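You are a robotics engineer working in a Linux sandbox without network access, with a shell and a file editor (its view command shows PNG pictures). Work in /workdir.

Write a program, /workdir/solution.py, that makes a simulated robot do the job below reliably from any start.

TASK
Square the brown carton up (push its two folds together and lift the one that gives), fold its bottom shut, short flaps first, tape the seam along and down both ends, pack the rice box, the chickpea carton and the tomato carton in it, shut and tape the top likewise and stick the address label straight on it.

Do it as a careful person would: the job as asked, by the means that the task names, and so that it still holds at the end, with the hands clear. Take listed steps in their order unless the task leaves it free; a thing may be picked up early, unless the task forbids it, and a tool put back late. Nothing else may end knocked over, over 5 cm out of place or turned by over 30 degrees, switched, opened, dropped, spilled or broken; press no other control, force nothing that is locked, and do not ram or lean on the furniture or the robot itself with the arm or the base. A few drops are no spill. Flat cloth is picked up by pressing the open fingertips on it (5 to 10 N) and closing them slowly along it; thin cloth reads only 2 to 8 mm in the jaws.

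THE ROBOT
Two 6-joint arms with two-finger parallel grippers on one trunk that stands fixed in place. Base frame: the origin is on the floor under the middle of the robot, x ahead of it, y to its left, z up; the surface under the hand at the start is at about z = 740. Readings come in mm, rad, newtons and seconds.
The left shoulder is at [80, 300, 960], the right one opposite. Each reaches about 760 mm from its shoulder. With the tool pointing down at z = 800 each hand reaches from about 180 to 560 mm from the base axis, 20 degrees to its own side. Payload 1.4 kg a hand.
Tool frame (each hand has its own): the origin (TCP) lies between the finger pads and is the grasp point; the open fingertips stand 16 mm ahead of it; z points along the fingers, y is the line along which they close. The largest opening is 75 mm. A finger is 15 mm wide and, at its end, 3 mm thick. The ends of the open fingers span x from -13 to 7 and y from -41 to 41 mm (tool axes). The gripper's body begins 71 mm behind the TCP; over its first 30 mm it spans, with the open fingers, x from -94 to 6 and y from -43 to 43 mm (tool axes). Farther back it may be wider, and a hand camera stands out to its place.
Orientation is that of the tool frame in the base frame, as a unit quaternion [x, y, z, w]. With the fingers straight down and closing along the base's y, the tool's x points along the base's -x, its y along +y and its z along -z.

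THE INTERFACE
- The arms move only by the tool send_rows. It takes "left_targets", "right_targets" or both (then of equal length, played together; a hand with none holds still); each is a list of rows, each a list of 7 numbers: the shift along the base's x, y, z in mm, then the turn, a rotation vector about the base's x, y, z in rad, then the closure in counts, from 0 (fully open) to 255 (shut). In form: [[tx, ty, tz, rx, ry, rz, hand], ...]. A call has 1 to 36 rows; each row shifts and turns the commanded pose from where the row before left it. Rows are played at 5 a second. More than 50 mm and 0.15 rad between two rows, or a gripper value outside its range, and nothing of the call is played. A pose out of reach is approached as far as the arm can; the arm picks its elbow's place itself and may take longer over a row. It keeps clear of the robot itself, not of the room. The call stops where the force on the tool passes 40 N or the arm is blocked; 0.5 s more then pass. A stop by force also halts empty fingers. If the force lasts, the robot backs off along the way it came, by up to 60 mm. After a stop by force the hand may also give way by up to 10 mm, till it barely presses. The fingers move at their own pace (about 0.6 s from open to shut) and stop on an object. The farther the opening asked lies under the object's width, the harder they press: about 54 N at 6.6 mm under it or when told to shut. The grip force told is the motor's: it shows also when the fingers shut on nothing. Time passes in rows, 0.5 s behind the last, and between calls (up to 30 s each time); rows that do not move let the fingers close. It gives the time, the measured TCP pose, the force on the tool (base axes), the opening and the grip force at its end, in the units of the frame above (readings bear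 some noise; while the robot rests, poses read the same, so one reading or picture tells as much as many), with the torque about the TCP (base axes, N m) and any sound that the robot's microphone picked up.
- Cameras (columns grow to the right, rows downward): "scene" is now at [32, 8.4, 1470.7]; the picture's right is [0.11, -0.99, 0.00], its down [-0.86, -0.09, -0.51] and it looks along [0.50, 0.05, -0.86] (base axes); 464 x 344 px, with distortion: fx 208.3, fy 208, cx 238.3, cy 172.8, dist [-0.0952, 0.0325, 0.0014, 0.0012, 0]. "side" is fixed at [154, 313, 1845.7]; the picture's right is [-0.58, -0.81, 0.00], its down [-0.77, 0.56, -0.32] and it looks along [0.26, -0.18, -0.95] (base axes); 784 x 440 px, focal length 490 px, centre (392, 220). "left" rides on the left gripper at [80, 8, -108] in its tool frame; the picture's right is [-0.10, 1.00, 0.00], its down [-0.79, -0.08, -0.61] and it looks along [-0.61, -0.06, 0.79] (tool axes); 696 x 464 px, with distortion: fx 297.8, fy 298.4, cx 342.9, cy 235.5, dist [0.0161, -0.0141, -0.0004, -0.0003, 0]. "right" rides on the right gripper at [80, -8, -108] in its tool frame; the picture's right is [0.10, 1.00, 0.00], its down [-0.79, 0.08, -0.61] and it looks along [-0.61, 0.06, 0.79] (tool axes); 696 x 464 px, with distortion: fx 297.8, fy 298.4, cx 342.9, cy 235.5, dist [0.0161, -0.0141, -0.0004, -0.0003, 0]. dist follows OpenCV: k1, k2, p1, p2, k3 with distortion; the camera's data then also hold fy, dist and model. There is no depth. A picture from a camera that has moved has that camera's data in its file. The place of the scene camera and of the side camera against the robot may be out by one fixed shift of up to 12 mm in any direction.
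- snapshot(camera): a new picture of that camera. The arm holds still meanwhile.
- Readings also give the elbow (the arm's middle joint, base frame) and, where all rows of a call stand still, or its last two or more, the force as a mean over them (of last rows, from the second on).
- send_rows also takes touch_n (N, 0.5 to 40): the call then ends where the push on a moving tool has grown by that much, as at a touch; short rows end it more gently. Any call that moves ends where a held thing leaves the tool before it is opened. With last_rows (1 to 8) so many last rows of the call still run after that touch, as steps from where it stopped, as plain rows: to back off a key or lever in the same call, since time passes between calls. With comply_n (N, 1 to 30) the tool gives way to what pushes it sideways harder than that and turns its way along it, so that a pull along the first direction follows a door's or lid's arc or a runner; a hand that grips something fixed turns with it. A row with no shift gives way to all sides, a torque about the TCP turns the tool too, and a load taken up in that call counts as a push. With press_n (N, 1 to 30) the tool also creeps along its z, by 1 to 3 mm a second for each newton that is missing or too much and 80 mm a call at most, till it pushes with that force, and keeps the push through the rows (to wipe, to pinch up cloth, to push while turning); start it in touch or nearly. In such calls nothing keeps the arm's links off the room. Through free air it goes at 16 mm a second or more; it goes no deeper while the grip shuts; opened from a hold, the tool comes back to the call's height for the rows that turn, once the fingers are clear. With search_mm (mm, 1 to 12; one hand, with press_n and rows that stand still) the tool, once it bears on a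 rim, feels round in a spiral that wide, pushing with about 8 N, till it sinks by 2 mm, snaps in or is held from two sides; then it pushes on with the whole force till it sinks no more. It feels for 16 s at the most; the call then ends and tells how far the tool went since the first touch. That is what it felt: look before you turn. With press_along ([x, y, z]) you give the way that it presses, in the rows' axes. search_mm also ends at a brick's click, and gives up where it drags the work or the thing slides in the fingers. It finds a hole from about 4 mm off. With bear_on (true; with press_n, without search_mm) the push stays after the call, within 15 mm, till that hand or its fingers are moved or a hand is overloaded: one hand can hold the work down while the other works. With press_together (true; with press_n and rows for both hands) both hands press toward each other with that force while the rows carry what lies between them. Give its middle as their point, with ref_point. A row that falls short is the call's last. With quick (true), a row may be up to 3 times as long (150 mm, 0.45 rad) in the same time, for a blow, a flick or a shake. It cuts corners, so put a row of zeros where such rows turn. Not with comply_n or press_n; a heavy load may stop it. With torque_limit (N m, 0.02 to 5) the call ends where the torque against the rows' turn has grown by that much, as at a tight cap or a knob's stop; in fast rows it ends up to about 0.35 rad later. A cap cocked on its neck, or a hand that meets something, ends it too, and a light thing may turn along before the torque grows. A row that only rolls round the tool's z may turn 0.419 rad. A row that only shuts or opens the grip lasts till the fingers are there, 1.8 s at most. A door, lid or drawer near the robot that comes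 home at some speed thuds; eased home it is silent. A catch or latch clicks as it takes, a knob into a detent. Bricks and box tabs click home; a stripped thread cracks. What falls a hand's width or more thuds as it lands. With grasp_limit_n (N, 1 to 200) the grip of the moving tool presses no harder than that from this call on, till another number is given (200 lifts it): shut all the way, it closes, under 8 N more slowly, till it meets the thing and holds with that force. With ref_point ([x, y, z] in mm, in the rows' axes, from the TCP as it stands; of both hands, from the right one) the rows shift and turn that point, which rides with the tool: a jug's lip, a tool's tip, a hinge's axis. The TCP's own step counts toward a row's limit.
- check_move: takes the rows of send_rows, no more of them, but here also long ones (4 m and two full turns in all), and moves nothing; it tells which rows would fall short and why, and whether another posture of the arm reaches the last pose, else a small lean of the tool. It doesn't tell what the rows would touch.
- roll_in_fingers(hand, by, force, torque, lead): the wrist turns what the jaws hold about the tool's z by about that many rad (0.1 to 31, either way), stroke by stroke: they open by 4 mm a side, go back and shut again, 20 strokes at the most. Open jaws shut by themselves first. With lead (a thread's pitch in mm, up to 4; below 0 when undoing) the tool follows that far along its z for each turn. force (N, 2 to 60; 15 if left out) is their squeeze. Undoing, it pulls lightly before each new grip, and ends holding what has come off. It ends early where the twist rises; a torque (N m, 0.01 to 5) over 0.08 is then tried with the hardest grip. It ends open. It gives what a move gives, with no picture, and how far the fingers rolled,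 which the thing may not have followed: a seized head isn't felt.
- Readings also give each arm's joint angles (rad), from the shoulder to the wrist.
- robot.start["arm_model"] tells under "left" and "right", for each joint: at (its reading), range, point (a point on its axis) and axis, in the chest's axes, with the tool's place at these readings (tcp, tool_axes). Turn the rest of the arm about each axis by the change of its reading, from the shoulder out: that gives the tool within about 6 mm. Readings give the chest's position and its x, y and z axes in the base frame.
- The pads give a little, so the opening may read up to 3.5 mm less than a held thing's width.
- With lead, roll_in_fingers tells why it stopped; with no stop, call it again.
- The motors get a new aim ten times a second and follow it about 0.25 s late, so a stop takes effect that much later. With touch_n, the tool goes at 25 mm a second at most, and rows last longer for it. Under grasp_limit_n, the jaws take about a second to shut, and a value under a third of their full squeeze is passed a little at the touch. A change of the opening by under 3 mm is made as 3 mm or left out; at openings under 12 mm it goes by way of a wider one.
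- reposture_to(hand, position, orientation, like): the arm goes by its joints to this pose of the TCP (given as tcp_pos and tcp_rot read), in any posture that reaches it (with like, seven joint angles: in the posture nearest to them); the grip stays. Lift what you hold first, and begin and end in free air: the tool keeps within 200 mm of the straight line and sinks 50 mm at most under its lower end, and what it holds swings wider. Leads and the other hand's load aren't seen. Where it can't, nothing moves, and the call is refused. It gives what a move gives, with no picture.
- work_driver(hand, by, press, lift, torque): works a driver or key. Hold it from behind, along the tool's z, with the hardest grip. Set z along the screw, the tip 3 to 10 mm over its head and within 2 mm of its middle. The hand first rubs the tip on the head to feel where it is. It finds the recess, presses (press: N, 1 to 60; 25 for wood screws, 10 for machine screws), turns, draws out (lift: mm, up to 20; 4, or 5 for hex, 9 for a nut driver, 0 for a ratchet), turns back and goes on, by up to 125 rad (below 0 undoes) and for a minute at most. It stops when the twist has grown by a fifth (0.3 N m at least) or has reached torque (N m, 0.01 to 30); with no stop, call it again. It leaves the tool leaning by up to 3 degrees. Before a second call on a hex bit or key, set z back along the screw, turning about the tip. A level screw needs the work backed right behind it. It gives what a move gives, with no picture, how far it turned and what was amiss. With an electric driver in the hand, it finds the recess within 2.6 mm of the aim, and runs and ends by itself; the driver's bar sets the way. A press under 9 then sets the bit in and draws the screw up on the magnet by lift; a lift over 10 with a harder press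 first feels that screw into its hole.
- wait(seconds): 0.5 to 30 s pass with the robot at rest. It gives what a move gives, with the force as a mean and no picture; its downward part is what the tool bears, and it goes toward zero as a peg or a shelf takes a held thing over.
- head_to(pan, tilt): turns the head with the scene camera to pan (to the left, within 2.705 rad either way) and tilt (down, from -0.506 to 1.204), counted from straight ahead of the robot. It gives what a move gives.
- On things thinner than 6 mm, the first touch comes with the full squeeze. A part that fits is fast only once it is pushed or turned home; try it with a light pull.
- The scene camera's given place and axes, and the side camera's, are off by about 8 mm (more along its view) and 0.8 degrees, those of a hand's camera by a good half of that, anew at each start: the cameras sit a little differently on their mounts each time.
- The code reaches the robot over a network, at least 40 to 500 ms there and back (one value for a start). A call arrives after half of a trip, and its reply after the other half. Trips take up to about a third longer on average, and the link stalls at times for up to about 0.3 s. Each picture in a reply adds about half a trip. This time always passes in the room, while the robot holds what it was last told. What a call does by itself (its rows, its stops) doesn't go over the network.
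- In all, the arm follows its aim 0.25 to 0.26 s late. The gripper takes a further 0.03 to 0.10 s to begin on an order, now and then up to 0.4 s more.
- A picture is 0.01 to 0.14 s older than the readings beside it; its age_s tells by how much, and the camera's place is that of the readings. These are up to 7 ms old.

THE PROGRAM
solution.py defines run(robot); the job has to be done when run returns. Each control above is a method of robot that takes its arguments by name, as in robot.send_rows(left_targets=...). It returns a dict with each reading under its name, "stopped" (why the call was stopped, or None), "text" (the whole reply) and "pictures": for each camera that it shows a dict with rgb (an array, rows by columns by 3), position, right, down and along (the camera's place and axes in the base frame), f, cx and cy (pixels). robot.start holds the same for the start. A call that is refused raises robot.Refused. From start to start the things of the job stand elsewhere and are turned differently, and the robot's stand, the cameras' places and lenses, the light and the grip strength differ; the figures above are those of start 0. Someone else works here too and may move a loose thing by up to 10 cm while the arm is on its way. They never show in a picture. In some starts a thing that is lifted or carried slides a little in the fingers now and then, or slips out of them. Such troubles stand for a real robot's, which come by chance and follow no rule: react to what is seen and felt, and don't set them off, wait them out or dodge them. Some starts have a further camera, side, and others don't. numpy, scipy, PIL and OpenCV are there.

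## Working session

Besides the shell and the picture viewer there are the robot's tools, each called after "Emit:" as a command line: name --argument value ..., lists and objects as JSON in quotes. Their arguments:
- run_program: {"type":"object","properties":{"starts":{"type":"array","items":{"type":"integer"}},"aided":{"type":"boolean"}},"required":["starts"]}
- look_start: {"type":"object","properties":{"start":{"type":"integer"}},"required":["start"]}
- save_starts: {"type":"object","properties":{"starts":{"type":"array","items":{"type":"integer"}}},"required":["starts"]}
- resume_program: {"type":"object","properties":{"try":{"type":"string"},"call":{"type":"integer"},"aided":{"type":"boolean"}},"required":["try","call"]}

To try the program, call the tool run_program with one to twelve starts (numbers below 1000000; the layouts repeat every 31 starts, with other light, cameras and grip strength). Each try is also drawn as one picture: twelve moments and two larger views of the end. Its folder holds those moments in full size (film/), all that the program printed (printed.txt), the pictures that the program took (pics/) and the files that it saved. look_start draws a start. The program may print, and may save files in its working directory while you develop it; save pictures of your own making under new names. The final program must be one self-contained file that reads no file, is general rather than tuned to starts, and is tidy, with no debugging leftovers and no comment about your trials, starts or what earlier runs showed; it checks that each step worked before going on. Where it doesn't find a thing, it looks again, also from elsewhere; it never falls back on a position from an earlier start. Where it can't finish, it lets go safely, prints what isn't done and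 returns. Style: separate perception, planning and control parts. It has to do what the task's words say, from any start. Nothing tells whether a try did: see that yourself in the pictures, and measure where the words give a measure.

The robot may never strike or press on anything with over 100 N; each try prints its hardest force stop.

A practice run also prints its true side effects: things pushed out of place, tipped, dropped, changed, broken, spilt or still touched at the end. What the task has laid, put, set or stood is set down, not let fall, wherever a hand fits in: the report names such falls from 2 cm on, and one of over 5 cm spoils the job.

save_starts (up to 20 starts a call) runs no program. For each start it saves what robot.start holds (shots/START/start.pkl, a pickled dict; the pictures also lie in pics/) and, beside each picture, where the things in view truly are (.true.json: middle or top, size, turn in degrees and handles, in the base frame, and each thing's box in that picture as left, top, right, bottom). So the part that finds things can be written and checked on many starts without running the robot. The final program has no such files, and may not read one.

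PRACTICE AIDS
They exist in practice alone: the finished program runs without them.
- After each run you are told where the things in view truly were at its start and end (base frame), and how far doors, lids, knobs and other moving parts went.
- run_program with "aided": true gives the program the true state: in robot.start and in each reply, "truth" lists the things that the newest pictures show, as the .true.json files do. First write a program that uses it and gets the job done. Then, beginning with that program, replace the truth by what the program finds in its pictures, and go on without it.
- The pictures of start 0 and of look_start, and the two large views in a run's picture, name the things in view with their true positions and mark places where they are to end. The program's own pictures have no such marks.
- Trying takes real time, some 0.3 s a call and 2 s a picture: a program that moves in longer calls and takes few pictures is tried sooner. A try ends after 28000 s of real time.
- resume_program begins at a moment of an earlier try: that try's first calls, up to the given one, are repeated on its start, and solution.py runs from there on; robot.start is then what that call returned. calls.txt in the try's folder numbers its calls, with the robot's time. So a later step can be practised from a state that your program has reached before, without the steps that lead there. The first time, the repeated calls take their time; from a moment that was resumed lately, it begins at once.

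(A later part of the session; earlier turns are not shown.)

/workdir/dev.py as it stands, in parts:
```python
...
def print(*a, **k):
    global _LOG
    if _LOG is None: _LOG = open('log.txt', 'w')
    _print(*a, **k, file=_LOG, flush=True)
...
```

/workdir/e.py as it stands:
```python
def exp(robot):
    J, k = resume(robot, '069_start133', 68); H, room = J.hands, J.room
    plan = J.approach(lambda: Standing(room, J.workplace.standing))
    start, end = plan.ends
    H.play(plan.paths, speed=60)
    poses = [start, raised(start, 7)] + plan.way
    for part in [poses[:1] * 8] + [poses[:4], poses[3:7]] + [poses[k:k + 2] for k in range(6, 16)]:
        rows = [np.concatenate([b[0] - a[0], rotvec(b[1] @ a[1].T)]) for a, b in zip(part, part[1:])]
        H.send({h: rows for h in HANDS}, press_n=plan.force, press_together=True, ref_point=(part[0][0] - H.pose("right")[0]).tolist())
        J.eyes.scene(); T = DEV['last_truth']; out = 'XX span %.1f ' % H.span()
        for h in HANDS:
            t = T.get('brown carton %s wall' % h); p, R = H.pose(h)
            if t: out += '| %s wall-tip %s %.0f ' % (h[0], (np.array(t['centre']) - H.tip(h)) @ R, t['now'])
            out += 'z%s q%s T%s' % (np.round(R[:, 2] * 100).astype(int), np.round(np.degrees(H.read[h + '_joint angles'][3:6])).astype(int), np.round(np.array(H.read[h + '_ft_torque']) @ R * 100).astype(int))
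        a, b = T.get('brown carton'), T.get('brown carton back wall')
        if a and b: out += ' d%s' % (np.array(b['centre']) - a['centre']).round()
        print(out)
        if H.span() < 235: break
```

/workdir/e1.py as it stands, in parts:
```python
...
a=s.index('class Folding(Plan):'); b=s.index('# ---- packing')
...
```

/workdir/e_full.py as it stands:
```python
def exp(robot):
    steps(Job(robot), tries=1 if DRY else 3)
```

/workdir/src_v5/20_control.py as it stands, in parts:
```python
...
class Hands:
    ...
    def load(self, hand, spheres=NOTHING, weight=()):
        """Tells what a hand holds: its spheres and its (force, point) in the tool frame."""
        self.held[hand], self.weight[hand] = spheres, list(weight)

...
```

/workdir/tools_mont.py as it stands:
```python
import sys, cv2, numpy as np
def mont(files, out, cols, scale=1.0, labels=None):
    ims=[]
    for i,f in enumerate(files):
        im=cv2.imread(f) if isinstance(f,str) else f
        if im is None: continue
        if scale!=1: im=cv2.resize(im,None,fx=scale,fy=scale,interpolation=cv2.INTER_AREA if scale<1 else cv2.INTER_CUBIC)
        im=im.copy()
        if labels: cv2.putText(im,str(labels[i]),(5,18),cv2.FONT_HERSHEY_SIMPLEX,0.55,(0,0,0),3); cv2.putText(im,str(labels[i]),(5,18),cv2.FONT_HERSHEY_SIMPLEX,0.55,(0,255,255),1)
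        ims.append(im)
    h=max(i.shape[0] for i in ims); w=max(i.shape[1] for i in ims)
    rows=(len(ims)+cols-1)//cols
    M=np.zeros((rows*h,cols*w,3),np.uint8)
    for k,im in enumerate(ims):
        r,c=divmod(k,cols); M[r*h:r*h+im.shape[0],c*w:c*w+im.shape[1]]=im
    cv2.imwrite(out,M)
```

Emit:
resume_program --try "069_start133" --call 68 --aided true

```text
start 133: the program ran to its end; ended at 142 s after 22 calls; force stops 0; side effects: kit carton right is still touched; kit carton left is still touched; kit carton left top is still touched; picture: runs/070_start133/film.png
truly, at the start (base frame, mm): brown carton middle [501.0, 55.0, 742.0], turned -85.0 degrees; rice box middle [412.0, 443.0, 760.0], turned -109.0 degrees; brown carton inside top [456.0, 51.0, 828.0], turned -85.0 degrees; chickpea carton middle [510.0, 291.0, 761.0], turned -141.0 degrees; tomato carton middle [519.0, -503.0, 759.0], turned -177.0 degrees; address label middle [689.0, 317.0, 815.0], turned -101.0 degrees; brown carton back bottom flap middle [423.0, -123.0, 752.0], turned to 0.0 degrees (shut 90.0, open 0.0); brown carton front bottom flap middle [407.0, 46.0, 742.0], turned to 0.0 degrees (shut 90.0, open 0.0); brown carton left bottom flap middle [408.0, 82.0, 749.0], turned to 0.0 degrees (shut 90.0, open 0.0); brown carton back wall middle [516.0, -115.0, 752.0], turned to 178.0 degrees (shut 90.0, open 0.0); brown carton left wall middle [498.0, 90.0, 749.0], turned to 2.0 degrees (shut 90.0, open 0.0); brown carton back top flap middle [609.0, -106.0, 752.0], turned to 0.0 degrees (shut 90.0, open 0.0); brown carton front top flap middle [594.0, 63.0, 742.0], turned to 0.0 degrees (shut 90.0, open 0.0); brown carton left top flap middle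 [587.0, 98.0, 749.0], turned to 0.0 degrees (shut 90.0, open 0.0); red tape gun middle [583.0, -340.0, 769.0], turned 12.0 degrees
truly, at the end (base frame, mm): brown carton middle [453.0, 58.0, 772.0], turned -87.0 degrees; rice box middle [412.0, 443.0, 760.0], turned -109.0 degrees; brown carton inside top [408.0, 78.0, 856.0], turned -87.0 degrees; chickpea carton middle [558.0, 373.0, 761.0], turned -74.0 degrees; tomato carton middle [519.0, -503.0, 759.0], turned -177.0 degrees; address label middle [689.0, 317.0, 815.0], turned -101.0 degrees; brown carton right wall middle [460.0, -90.0, 883.0], turned to 54.0 degrees (shut 90.0, open 0.0); brown carton left wall middle [449.0, 145.0, 824.0], turned to 54.0 degrees (shut 90.0, open 0.0); brown carton right bottom flap middle [370.0, -94.0, 883.0], turned to -0.0 degrees (shut 90.0, open 0.0); brown carton right top flap middle [550.0, -86.0, 883.0], turned to -0.0 degrees (shut 90.0, open 0.0); brown carton left top flap middle [539.0, 149.0, 823.0], turned to 0.5 degrees (shut 90.0, open 0.0); brown carton back wall middle [456.0, -3.0, 934.0], turned to 126.0 degrees (shut 90.0, open 0.0); brown carton left bottom flap middle [360.0, 141.0, 824.0], turned to 0.0 degrees (shut 90.0, open 0.0); brown carton back bottom flap middle [363.0, -7.0, 935.0], turned to 0.1 degrees (shut 90.0, open 0.0); brown carton back top flap middle [550.0, 2.0, 934.0], turned to 0.0 degrees (shut 90.0, open 0.0); brown carton front top flap middle [547.0, 62.0, 773.0], turned to 1.0 degrees (shut 90.0, open 0.0)
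truly, parts that move: brown carton back bottom flap turns from 90 (shut) to 0 (open) degrees: 0 at the start, 0 to 0.1 on the way, 0.1 at the end; brown carton front bottom flap turns from 90 (shut) to 0 (open) degrees: 0 at the start, 0 to 0.8 on the way, 0.8 at the end; brown carton left bottom flap turns from 90 (shut) to 0 (open) degrees: 0 at the start, 0 to 0 on the way, 0 at the end; brown carton back wall turns from 90 (shut) to 0 (open) degrees: 178 at the start, 45 to 178 on the way, 126 at the end; brown carton left wall turns from 90 (shut) to 0 (open) degrees: 2 at the start, 2 to 135 on the way, 54 at the end; brown carton back top flap turns from 90 (shut) to 0 (open) degrees: 0 at the start, 0 to 0 on the way, 0 at the end; brown carton front top flap turns from 90 (shut) to 0 (open) degrees: 0 at the start, 0 to 1 on the way, 1 at the end; brown carton left top flap turns from 90 (shut) to 0 (open) degrees: 0 at the start, 0 to 0.5 on the way, 0.5 at the end
```

```bash
cd /workdir && grep XX runs/070_start133/log.txt | sed -E 's/ +/ /g; s/\[ /[/g; s/wall-tip //g'
```

```text
XX span 255.7 | l [4.1 7.8 6.6] 88 z[17 -98 -9] q[103 -26 7] T[-54 -22 17]z[24 97 -11] q[113 -59 16] T[5 -1 -3] d[0. -5. 173.]
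XX span 254.2 | l [3.8 9.7 5.5] 87 z[19 -97 -16] q[103 -14 11] T[-1 -5 1]z[23 96 -13] q[114 -49 16] T[-6 -2 -3] d[16. -4. 173.]
XX span 253.3 | l [6.2 6. 4.5] 87 z[16 -96 -21] q[102 7 13] T[-13 -1 -1]| r [-3.4 1.1 4.2] 87 z[19 97 -18] q[115 -27 15] T[2 1 -9] d[61. -6. 162.]
XX span 253.3 | l [6.5 5.6 3.9] 87 z[14 -96 -22] q[102 13 14] T[-20 -1 7]| r [-3.1 1.7 4.6] 87 z[17 97 -19] q[114 -19 15] T[10 1 -1] d[74. -6. 157.]
XX span 253.5 | l [8.6 4.4 3.7] 87 z[11 -96 -24] q[100 21 14] T[-8 -8 11]| r [-2.1 2.2 4.2] 87 z[15 97 -20] q[114 -13 15] T[-3 1 1] d[87. -7. 150.]
XX span 253.0 | l [9. 3.8 3.5] 87 z[10 -96 -25] q[99 26 15] T[-17 1 4]| r [-2.2 2.4 3.7] 87 z[13 97 -21] q[113 -5 14] T[7 -2 -9] d[100. -7. 142.]
XX span 244.4 | l [-67. 35.3 14.1] 66 z[7 -97 -24] q[99 32 14] T[1 -4 5]z[11 97 -22] q[111 3 14] T[1 0 -4] d[6. -33. 170.]
XX span 238.5 | l [-77.7 27.2 7.4] 60 z[5 -97 -24] q[100 33 14] T[3 0 1]z[8 97 -23] q[110 10 14] T[0 -1 -1] d[2. -48. 166.]
XX span 232.0 | l [-86.6 20.2 1.3] 54 z[3 -97 -25] q[99 37 14] T[0 -6 -1]z[6 97 -24] q[109 14 14] T[-5 0 -6] d[3. -61. 162.]
```

```bash
cd /workdir && awk '/^=== MARK/{k=$5} k>=3' runs/069_start133/log.txt | grep -E "SLIP|spans|!!!|plan|C=" | sed -E 's/ +/ /g; s/\([^)]*\)//g' | cut -c1-100 | tail -14; echo; awk '/^=== MARK/{k=$5} k==9||k==11' runs/069_start124/log.txt | grep -E "^ *[0-9]+ t|!!!" | sed -E 's/ +/ /g' | cut -c1-210 | grep -B4 '!!!'
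```

```text
 C=0 tip 0 [411. 69.3] 93.3 skew 24   ERR [-12.7 21.7] -4.9 miss 24 lbf=0 lw=62
!!! Dropped
 plan Moving 1.0
 plan Standing 0.46
 spans [257 255 255 254 248 247 246]
 C=1 tip 0 [464.7 47. ] 101.9 skew 19   ERR [21.5 44.2] 2.1 miss 185 bbf=0 btf=0 bw=104 fbf=0 lbf=0 
 C=1 tip 0 [463.6 49.4] 101.9 skew 20   ERR [42.8 41.3] -0.1 miss 134 lbf=0 lw=75 rbf=0
!!! Failure
 plan Standing 0.48
 SLIP [345. 320.1]
 C=0 tip 0 [464.4 49.7] 101.4 skew 20    ERR [38.8 50.3] -0.8 miss 145 bbf=0 btf=0 bw=104 ftf=1 lbf=
 C=0 tip 0 [463.9 48.9] 101.6 skew 19   ERR [43.1 40.8] -0.5 miss 134 lbf=0 lw=75 rbf=0
!!! Dropped
!!! solution.py", line 2534, in run

302 t580.5 | l [352 547 771] e[-0.4 2.2 0.6] r[0 0 0] F[0 1 0] o75.0 
303 t583.6 | l [352 547 771] e[0.1 2.1 -0.3] r[0 0 0] F[0 0 1] o56.1 
304 t585.1 | l [353 549 843] e[0.6 -0.3 -2.3] r[0 0 0] F[1 1 -3] o56.1 
305 t587.2 | l [394 501 891] e[0. 0. 0.] r[0 0 0] F[0 -1 0] o38.1 stopped in row 4 (left hand): the held thing left the tool; the commanded pose is now the measured one
!!! Dropped('the left hand lost what it held')
--
337 t641.2 | r [542 -437 772] e[0.1 -0.5 1.4] r[0 0 0] F[0 0 0] o75.0 
338 t644.2 | r [542 -437 772] e[-0.1 -0.8 0.6] r[0 0 0] F[2 -2 2] o54.3 
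339 t645.8 | r [543 -437 844] e[-1.1 1.1 -2.7] r[0 0 0] F[-2 0 -2] o54.3 
340 t648.6 | r [532 -405 890] e[0. 0. 0.] r[0 0 0] F[4 -1 1] o24.6 stopped in row 4 (right hand): the held thing left the tool; the commanded pose is now the measured one
!!! Dropped('the right hand lost what it held')
--
353 t670.9 | r [539 -465 772] e[-0.1 0.6 -0.5] r[0 0 0] F[1 0 0] o75.0 
354 t674.8 | r [539 -465 772] e[-0.5 -0.7 -1.4] r[0 0 0] F[-3 1 1] o54.3 
355 t676.2 | r [540 -464 845] e[2. -1.3 -2.4] r[0 0 0] F[-5 0 -2] o54.0 
356 t681.8 | r [463 -295 1018] e[0. 0. 0.] r[0 0 0] F[1 1 0] o36.0 heard: thud ; stopped in row 22 (right hand): the held thing left the tool; the commanded pose is now the measured one
!!! Dropped('the right hand lost what it held')
```

```bash
cd /workdir && cp e_full.py e.py && cat show.py && for r in 069_start126 069_start124; do awk '/^=== MARK/{k=$5} k>=7&&k<=8' runs/$r/log.txt | grep -B1 -E "C=" | grep -oE "^ *[0-9]+ picture|C=[0-9] tip [0-9]+" | tr '\n' ' '; echo; done; awk '/^=== MARK/{k=$5} k>=2' runs/069_start148/log.txt | grep -B1 -E "C=" | grep -oE "^ *[0-9]+ picture|C=[0-9] tip [0-9]+" | tr '\n' ' '
```

```text
import sys,glob,os,re
from tools_mont import *
# usage: show.py run cols scale pattern...
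run=sys.argv[1]
d=sorted(glob.glob('/workdir/runs/*'),key=lambda s:s)[-1] if run=='last' else glob.glob('/workdir/runs/%s*'%run)[0]
cols=int(sys.argv[2]); sc=float(sys.argv[3]); fs=[]
for p in sys.argv[4:]:
    if p.isdigit(): fs+=sorted(glob.glob(d+'/p%03d_*.jpg'%int(p)))
    elif re.fullmatch(r'\d+-\d+',p):
        a,b=map(int,p.split('-')); fs+=[f for f in sorted(glob.glob(d+'/p*_*.jpg')) if a<=int(os.path.basename(f)[1:4])<=b]
    else: fs+=sorted(glob.glob(d+'/'+p))
mont(fs,'/workdir/v/a.png',cols,sc,[os.path.basename(f)[:-4] for f in fs]); print(d,len(fs))
225 picture C=0 tip 90 239 picture C=0 tip 180 253 picture C=0 tip 270 261 picture C=1 tip 270 262 picture C=1 tip 270 273 picture C=0 tip 270 281 picture C=1 tip 270 282 picture C=1 tip 270 290 picture C=1 tip 270 291 picture C=1 tip 270 
245 picture C=0 tip 90 259 picture C=1 tip 90 262 picture C=0 tip 180 276 picture C=0 tip 270 287 picture C=0 tip 270 295 picture C=0 tip 270 
 49 picture C=0 tip 0  59 picture C=0 tip 0  82 picture C=0 tip 0  95 picture C=1 tip 0  98 picture C=1 tip 0 106 picture C=0 tip 0 109 picture C=0 tip 0 117 picture C=0 tip 0 120 picture C=0 tip 0 128 picture C=0 tip 0 131 picture 
```

```bash
cd /workdir && cat src/05_camera.py
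```

```text
# ---------------------------------------------------------------- perception: pictures and outlines

class View:
    """One picture, freed of its distortion, with its camera's place. error: how the camera truly sits on its mount."""

    def __init__(self, pic, zoom, error=np.zeros(6)):
        lens = np.array([[pic["f"], 0, pic["cx"]], [0, pic.get("fy", pic["f"]), pic["cy"]], [0, 0, 1.0]])
        self.size = tuple(int(n * zoom * 1.1) for n in pic["rgb"].shape[1::-1])
        self.focal, self.middle = pic["f"] * zoom, np.array(self.size) / 2
        ideal = np.array([[self.focal, 0, self.middle[0]], [0, self.focal, self.middle[1]], [0, 0, 1.0]])
        maps = cv2.initUndistortRectifyMap(lens, np.array(pic.get("dist", np.zeros(5)), float), None, ideal, self.size, cv2.CV_32FC1)
        self.rgb = cv2.remap(pic["rgb"].astype(np.float32), *maps, cv2.INTER_LINEAR, borderMode=cv2.BORDER_REPLICATE)
        self.inside = cv2.remap(np.ones(pic["rgb"].shape[:2], np.float32), *maps, cv2.INTER_LINEAR) > 0.99
        self.told = np.array(pic["position"], float), Rot.from_matrix(
            np.column_stack([pic["right"], pic["down"], pic["along"]])).as_matrix()
        self.origin, self.axes = compose(self.told, pose_of(error))

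    def project(self, points):
        """Pixels of base-frame points (any leading shape)."""
        c = (np.asarray(points, float) - self.origin) @ self.axes
        return c[..., :2] / np.maximum(c[..., 2:], 10.0) * self.focal + self.middle

    def pixels(self):
        return np.dstack(np.meshgrid(*map(np.arange, self.size)))

    def on_level(self, pixels, height):
        """Where the pixels' rays come to that height."""
        d = (np.asarray(pixels, float) - self.middle) / self.focal @ self.axes.T[:2] + self.axes[:, 2]
        return self.origin + d * (height - self.origin[2]) / d[..., 2:]

    def sample(self, image, points):
        return lookup(image, self.project(points))

    def mask(self, solids):
        """1 where these solids show; each is given by the points of its convex hull."""
        mask = np.zeros(self.size[::-1], np.uint8)
        for solid in solids:
            cv2.fillConvexPoly(mask, cv2.convexHull(np.round(self.project(solid) * 8).astype(np.int32)), 1, shift=3)
        return mask

    def covered(self, spheres, margin):
        """Where these spheres may show."""
        mask, depths = np.zeros(self.size[::-1], np.uint8), (spheres[:, :3] - self.origin) @ self.axes[:, 2]
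        for pixel, radius, depth in zip(self.project(spheres[:, :3]), spheres[:, 3] + margin, depths):
            if depth > 30:
                slant = np.hypot(1, np.linalg.norm(pixel - self.middle) / self.focal)
                cv2.circle(mask, tuple(int(x) for x in pixel), int(radius / depth * self.focal * min(slant, 1.5)), 1, -1)
        return mask > 0


def lookup(image, pixels):
    pixels = np.asarray(pixels, np.float32)
    return cv2.remap(image, pixels[..., 0], pixels[..., 1], cv2.INTER_LINEAR)


def grid(origin, row_step, column_step, rows, columns):
    r, c = np.mgrid[:rows, :columns]
    return np.asarray(origin, float) + r[..., None] * row_step + c[..., None] * column_step


def outline(view, solids):
    """Points along the outline of some solids, as weights of their corners, and the outward normals in the picture."""
    pixels, ends = view.project(np.vstack(solids)), np.cumsum([0] + [len(solid) for solid in solids])
    weights, normals = [], []
    for first, last in zip(ends, ends[1:]):
        hull = first + cv2.convexHull(pixels[first:last].astype(np.float32), returnPoints=False)[:, 0]
        for i, j in zip(hull, np.roll(hull, -1)):
            d = pixels[j] - pixels[i]
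            count = int(np.clip(np.linalg.norm(d) / 3, 1, 60))
            share = (np.arange(count) + 0.5) / count
            weights.append(np.zeros((count, len(pixels))))
            weights[-1][:, i], weights[-1][:, j] = 1 - share, share
            normals += [vec(d[1], -d[0]) / (np.linalg.norm(d) + 1e-9)] * count
    weights, normals = np.vstack(weights), np.array(normals)
    beside = view.project(weights @ np.vstack(solids)) + 1.8 * normals
    free = lookup(view.mask(solids).astype(np.float32), beside[None])[0] < 0.5
    return weights[free], normals[free]


def snap(view, evidence, shape, guess, leeway, reach):
    """Fits the outline of shape(parameters), a list of solids, to where the evidence drops, within reach pixels.
    leeway: how far each parameter may be off. Gives the parameters and the share of the visible outline that was found."""
    guess, leeway, known = np.array(guess, float), np.array(leeway, float), (evidence != 0).astype(np.float32)
    x, found = guess.copy(), 0.0
    for span in (reach, (reach + 3) / 2, 3, 3):
        weights, normals = outline(view, shape(x))
        points = lambda p: view.project(weights @ np.vstack(shape(p)))
        at, offsets = points(x), np.arange(-span - 3, span + 3.1, 0.5)
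        lines = at[:, None] + normals[:, None] * offsets[:, None]
        sums, seen = np.cumsum(lookup(evidence, lines), 1), np.cumsum(lookup(known, lines), 1)
        seen, offsets = seen[:, 10:-2] - seen[:, 2:-10] > 7.5, offsets[6:-6] + 0.25
        steps = (2 * sums[:, 6:-6] - sums[:, :-12] - sums[:, 12:]) / 12 * seen
        peak = np.argmax(steps * (1 - 0.3 * (offsets / span) ** 2), 1)
        height = steps[np.arange(len(at)), peak]
        near = np.maximum(steps - 0.7 * height[:, None], 0) * (np.abs(offsets - offsets[peak, None]) < 2.1)
        wanted, strength = near @ offsets / (near.sum(1) + 1e-9), np.clip(height * 4 - 0.6, 0, 1)
        slopes = np.column_stack([np.sum((points(x + step) - at) * normals, 1) * 100 for step in np.diag(leeway / 100)])
        trust = strength
        for scale in np.geomspace(span, max(span / 4, 1.2), 6):
            move = np.linalg.solve(slopes.T * trust @ slopes + 2 * np.eye(len(x)), slopes.T * trust @ wanted - 2 * (x - guess) / leeway)
            trust = strength / (1 + ((wanted - slopes @ move) / scale) ** 2) ** 2
        visible = max(np.sum(seen[:, len(offsets) // 2]), len(at) / 3)
        x, found = x + move * leeway, np.sum(strength * (np.abs(wanted - slopes @ move) < 1.5)) / visible
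    return x, found


def slide(view, layers, reach):
    """layers: pairs of evidence and solids, each hiding those before it. Finds the shift of up to reach pixels at which
    they cover most evidence; gives the sum of that, its mean over the pixels that bear any, and the shift on the table."""
    masks = [view.mask(solids) for _, solids in layers]
    u, v, width, height = cv2.boundingRect(np.bitwise_or.reduce(masks))
    if not width:
        return -np.inf, -1.0, np.zeros(2)
    hidden, total, known = np.zeros((height, width), np.float32), 0, 0
    for (evidence, _), mask in zip(layers[::-1], masks[::-1]):
        shown = mask[v:v + height, u:u + width] * (1 - hidden)
        hidden += shown
        around = np.pad(evidence, reach)[v:v + height + 2 * reach, u:u + width + 2 * reach]
        total = total + cv2.matchTemplate(around, shown, cv2.TM_CCORR)
        known = known + cv2.matchTemplate((around != 0).astype(np.float32), shown, cv2.TM_CCORR)
    _, score, _, at = cv2.minMaxLoc(total)
    middle = np.vstack(layers[-1][1]).mean(0)
    shift = view.on_level(view.project(middle) + at - reach, middle[2]) - middle
    return score, score / max(known[at[::-1]], hidden.sum() / 2), shift[:2]


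def search(view, look, guesses, reach):
    """Slides look(parameters), a list of layers, from each guess; the first two parameters are a place on the table.
    Gives the best sum of evidence, its mean and the parameters."""
    found = []
    for guess in guesses:
        x = np.array(guess, float)
        for span in (reach, 6):
            score, mean, shift = slide(view, look(x), span)
            x[:2] += shift
        found.append((score, mean, x))
    return max(found, key=lambda result: result[0])


def disc(centre, radius, axes=np.eye(3), length=0.0):
    """The corners of a round plate or cylinder about the third axis."""
    rim = [(radius * np.cos(a), radius * np.sin(a), z) for a in np.arange(16) * np.pi / 8 for z in {-length / 2, length / 2}]
    return centre + np.array(rim) @ axes.T


class Colours:
    """Evidence for each colour in a view: from -1 (another colour) to 1, and 0 where nothing can be told."""

    def __init__(self, view, hidden, grey):
        """grey: how the grey table shows to this camera."""
        r, g, b = np.moveaxis(view.rgb / grey, -1, 0)
        total = r + b + 0.08
        red, yellow = (r - g) / total, (g - b) / total
        warm = red + yellow
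        tests = {"card": [(warm - 0.14) / 0.14],
                 "grey": [(0.14 - warm) / 0.1],
                 "red": [(red - 0.26) / 0.12, (red - 2 * yellow) / 0.15],
                 "orange": [(warm - 0.4 + 0.5 * np.maximum(r - 1.25, 0)) / 0.08, (2 * yellow - red) / 0.1, (1.5 * red - yellow) / 0.08],
                 "yellow": [(yellow - 0.13) / 0.08, (yellow - 1.6 * red - 0.02) / 0.06],
                 "white": [(b - 1.15) / 0.35],
                 "dark": [(0.72 - r) / 0.25]}
        self.known = view.inside & ~hidden
        self.tests = tests

    def __getitem__(self, colour):
        return (np.clip(np.min(self.tests[colour], 0) + 1e-6, -1, 1) * self.known).astype(np.float32)

    def filled(self, colour, gaps, rim=0):
        """The same with print of up to so many pixels filled in, and the white within rim pixels of the colour counted in."""
        image = np.where(self.known, self[colour], -1)
        image = np.maximum(image, np.minimum(cv2.dilate(image, np.ones((2 * rim + 1,) * 2)), self["white"]))
        return (cv2.morphologyEx(image, cv2.MORPH_CLOSE, np.ones((gaps | 1,) * 2)) * self.known).astype(np.float32)
```

```bash
cd /workdir && python3 - <<'EOF'
import cv2,numpy as np
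L=[('069_start126',[225,239,253,261]),('069_start124',[245,259,262,276]),('069_start148',[82,95,98]),('069_start124',[439])]
ims=[]
import glob
for r,ns in L:
    for n in ns:
        f=glob.glob('runs/%s/p%03d_scene.jpg'%(r,n))
        if not f: f=sorted(glob.glob('runs/%s/p*_scene.jpg'%r))[-1:]
        im=cv2.imread(f[0])[40:240,130:340]; im=cv2.resize(im,None,fx=1.6,fy=1.6,interpolation=cv2.INTER_CUBIC)
        cv2.putText(im,'%s %d'%(r[-3:],n),(3,14),0,0.5,(0,0,255),1); ims.append(im)
cv2.imwrite('v/a.png',np.vstack([np.hstack(ims[i:i+4]) for i in (0,4,8)]))
EOF
```

```text
(no output)
```

View /workdir/v/a.png

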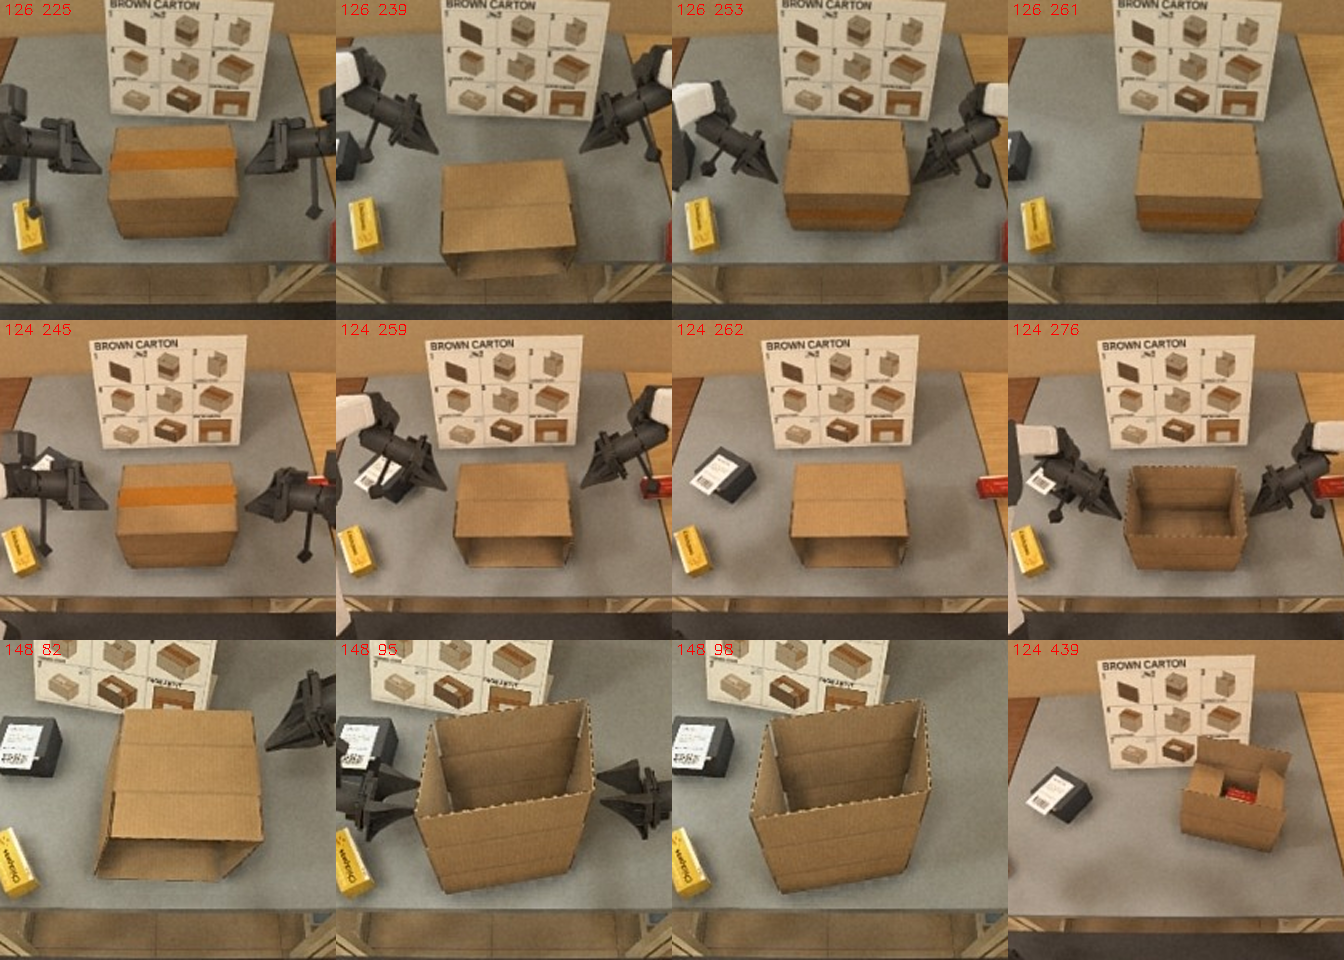

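```bash
cd /workdir && awk '/^=== MARK/{k=$5} k==7' runs/069_start126/log.txt | sed -n '12,60p' | grep -E "^ *[0-9]+ t" | sed -E 's/ +/ /g; s/e\[0. 0. 0.\] r\[0 0 0\] //g' | cut -c1-200; grep -E "FORCE" runs/069_start126/log.txt | cut -c1-60
```

```text
222 t496.3 | l [432 132 887] F[-1 9 0] o0.0 | r [437 -132 892] F[0 -10 4] o0.0 
223 t497.7 | l [434 131 883] F[0 7 2] o0.0 | r [437 -133 885] F[-1 -6 3] o0.0 
224 t499.9 | l [431 174 895] e[-5.8 -9.9 4.1] r[-3 1 -2] F[-2 0 0] o0.0 | r [431 -174 895] e[-7.5 10.5 5.4] r[3 1 2] F[-1 0 0] o0.0 
226 t503.2 | l [358 173 872] e[0.1 -0.6 0.4] r[0 1 0] F[-1 0 0] o0.0 
227 t506.5 | r [363 -175 872] e[0.6 -2.6 0.8] r[0 0 0] F[1 0 -1] o0.0 
229 t508.6 | l [359 143 872] e[-0.1 0.1 1.3] r[0 -1 0] F[-1 0 1] o0.0 | r [363 -145 872] e[-0.4 0.3 -1.3] r[0 0 0] F[0 -1 0] o0.0 
230 t510.7 | l [364 132 872] F[-2 5 3] o0.0 | r [367 -134 871] F[0 -6 1] o0.0 
231 t512.4 | l [352 133 904] F[0 4 -2] o0.0 | r [355 -132 905] F[0 -5 -2] o0.0 
232 t514.0 | l [335 133 939] F[-1 6 -1] o0.0 | r [338 -131 941] F[2 -6 0] o0.0 
233 t515.8 | l [326 133 949] F[-1 6 -1] o0.0 | r [326 -131 949] F[0 -6 -1] o0.0 
234 t517.5 | l [372 133 938] F[-2 6 -1] o0.0 | r [372 -131 939] F[-1 -6 -1] o0.0 
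235 t519.1 | l [428 134 919] F[-3 6 0] o0.0 | r [427 -131 922] F[-1 -6 2] o0.0 
236 t520.7 | l [464 134 897] F[-2 5 0] o0.0 | r [462 -132 897] F[-1 -6 0] o0.0 
237 t522.0 | l [464 134 891] F[1 6 3] o0.0 | r [462 -133 891] F[0 -6 1] o0.0 
238 t524.5 | l [474 174 901] e[-0.3 -9. 2.8] r[-2 1 0] F[-1 0 0] o0.0 | r [474 -174 901] e[1.8 9.5 4.4] r[3 0 0] F[-2 0 -1] o0.0 
240 t527.9 | l [328 177 836] e[-0.9 -0.3 1.5] r[-1 0 -1] F[1 1 -1] o0.0 
241 t531.8 | r [347 -170 835] e[1.7 -2.1 1. ] r[0 0 0] F[0 0 0] o0.0 
243 t533.8 | l [330 147 836] e[0.2 -0.3 -1.1] r[0 -1 0] F[0 0 0] o0.0 | r [346 -140 835] e[-2.7 2. 0.9] r[0 0 0] F[0 -1 1] o0.0 
244 t536.0 | l [334 138 830] F[-2 4 0] o0.0 | r [346 -128 833] F[-1 -5 2] o0.0 
245 t537.6 | l [332 138 856] F[0 4 1] o0.0 | r [343 -127 859] F[0 -4 -2] o0.0 
246 t539.2 | l [330 136 878] F[-1 10 2] o0.0 | r [341 -129 881] F[-1 -8 0] o0.0 
247 t540.8 | l [332 133 880] F[-1 5 -2] o0.0 | r [339 -132 881] F[-1 -4 0] o0.0 
248 t542.4 | l [359 134 872] F[-2 5 2] o0.0 | r [366 -132 874] F[-2 -7 0] o0.0 
249 t544.0 | l [397 135 857] F[-1 5 1] o0.0 | r [401 -132 859] F[-1 -5 0] o0.0 
250 t545.6 | l [421 135 838] F[-2 5 0] o0.0 | r [423 -132 839] F[-2 -5 0] o0.0 
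251 t547.1 | l [421 134 830] F[0 6 0] o0.0 | r [423 -132 832] F[-1 -6 -1] o0.0 
252 t549.5 | l [435 174 837] e[2.5 -10.1 5.7] r[-2 0 1] F[-2 0 0] o0.0 | r [434 -174 838] e[-0.2 9.3 8.2] r[2 1 -1] F[-1 0 0] o0.0 
257 t562.7 | l [460 103 936] e[0. 0. 0.] r[0 0 0] F[-2 -1 6]
277 t608.9 | l [426 95 936] e[0. 0. 0.] r[0 0 0] F[0 0 7] o0
286 t631.1 | l [419 111 937] e[0. 0. 0.] r[0 0 0] F[-3 4 15]
```

```bash
cd /workdir && awk '/^=== MARK/{k=$5} k==3' runs/069_start148/log.txt | grep -E "^ *[0-9]+ t" | sed -n '3,12p' | sed -E 's/ +/ /g; s/e\[0. 0. 0.\] r\[0 0 0\] //g' | cut -c1-200; python3 - <<'EOF'
import pickle,numpy as np
np.set_printoptions(precision=0,suppress=True,linewidth=200)
for r,a,b in (('069_start148',86,94),('069_start133',72,76)):
  for n,o,aim,cl in pickle.load(open('/workdir/runs/%s/reads.pkl'%r,'rb')):
    if a<=n<=b: print(n,np.degrees(o['left_joint angles']),np.degrees(o['right_joint angles']))
EOF
```

```text
 86 t160.9 | l [477 167 849] e[0. -0.4 -0.7] r[0 0 0] F[0 1 1] o59.5 | r [471 -128 849] e[-1.4 -0.1 -0.7] r[0 0 0] F[0 0 1] o60.0 
 87 t162.9 | l [478 154 849] F[0 8 1] o59.5 | r [469 -115 848] F[-1 -10 2] o60.0 
 88 t164.4 | l [480 152 883] F[0 10 -2] o59.5 | r [469 -116 884] F[0 -11 -1] o60.0 
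 89 t165.8 | l [477 147 912] F[1 12 -2] o59.5 | r [467 -121 918] F[0 -12 1] o60.0 
 90 t167.2 | l [471 143 924] F[1 11 -3] o59.5 | r [465 -125 933] F[0 -11 -2] o59.8 
 91 t168.7 | l [465 138 915] F[-2 10 -2] o59.5 | r [464 -130 927] F[-1 -10 1] o59.8 
 92 t170.3 | l [456 131 887] F[-3 6 1] o59.8 | r [461 -133 897] F[0 -7 0] o59.8 
 93 t171.8 | l [458 130 883] F[-5 8 4] o59.8 | r [462 -133 882] F[1 -10 1] o59.8 
 94 t174.0 | l [456 177 878] e[-0.3 -4.7 -9.5] r[3 -1 -1] F[-2 0 0] o59.5 | r [456 -177 878] e[-4.7 7.1 -7.2] r[-2 0 1] F[-1 0 0] o60.0 
 96 t178.8 | l [230 520 990] e[-0.6 -0.7 -1.1] r[0 0 0] F[1 1 1] o59.5 
86 [ -5.  59.   0. 109. -61.   8.  82.] [  0.  60.   0. 114. -76.  15.  92.]
87 [ -3.  59.   0. 110. -66.  10.  86.] [  2.  60.   0. 114. -77.  17.  93.]
88 [ -3.  50.   0. 112. -46.  11.  83.] [  2.  51.   0. 116. -62.  16.  95.]
89 [ -3.  42.   0. 110. -16.  13.  82.] [  1.  42.   0. 116. -34.  15.  97.]
90 [ -2.  40.   0. 106.   8.  14.  84.] [  0.  38.   0. 111.  -5.  14.  96.]
91 [ -1.  43.   0. 101.  28.  16.  87.] [ -0.  42.   0. 103.  22.  12.  93.]
92 [-0. 49.  0. 97. 43. 15. 90.] [-1. 50.  0. 96. 44. 12. 90.]
93 [-0. 52.  0. 97. 40. 11. 92.] [-1. 52.  0. 96. 40. 12. 92.]
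94 [-6. 57.  0. 87. 65. 19. 70.] [-6. 58.  0. 87. 67. 19. 68.]
72 [ -5.  59.   0. 100. -17.   7.  66.] [ -0.  59.   0. 113. -56.  15.  94.]
73 [ -5.  59.   0. 102. -24.   7.  71.] [  1.  59.   0. 113. -58.  16.  96.]
74 [ -4.  52.   0. 103.  -7.  12.  71.] [  0.  50.   0. 115. -42.  16.  97.]
75 [ -4.  47.   0. 101.  18.  14.  72.] [ -0.  42.   0. 113. -10.  15.  96.]
76 [-3. 45.  0. 98. 41. 15. 75.] [ -1.  40.   0. 108.  18.  14.  95.]
```

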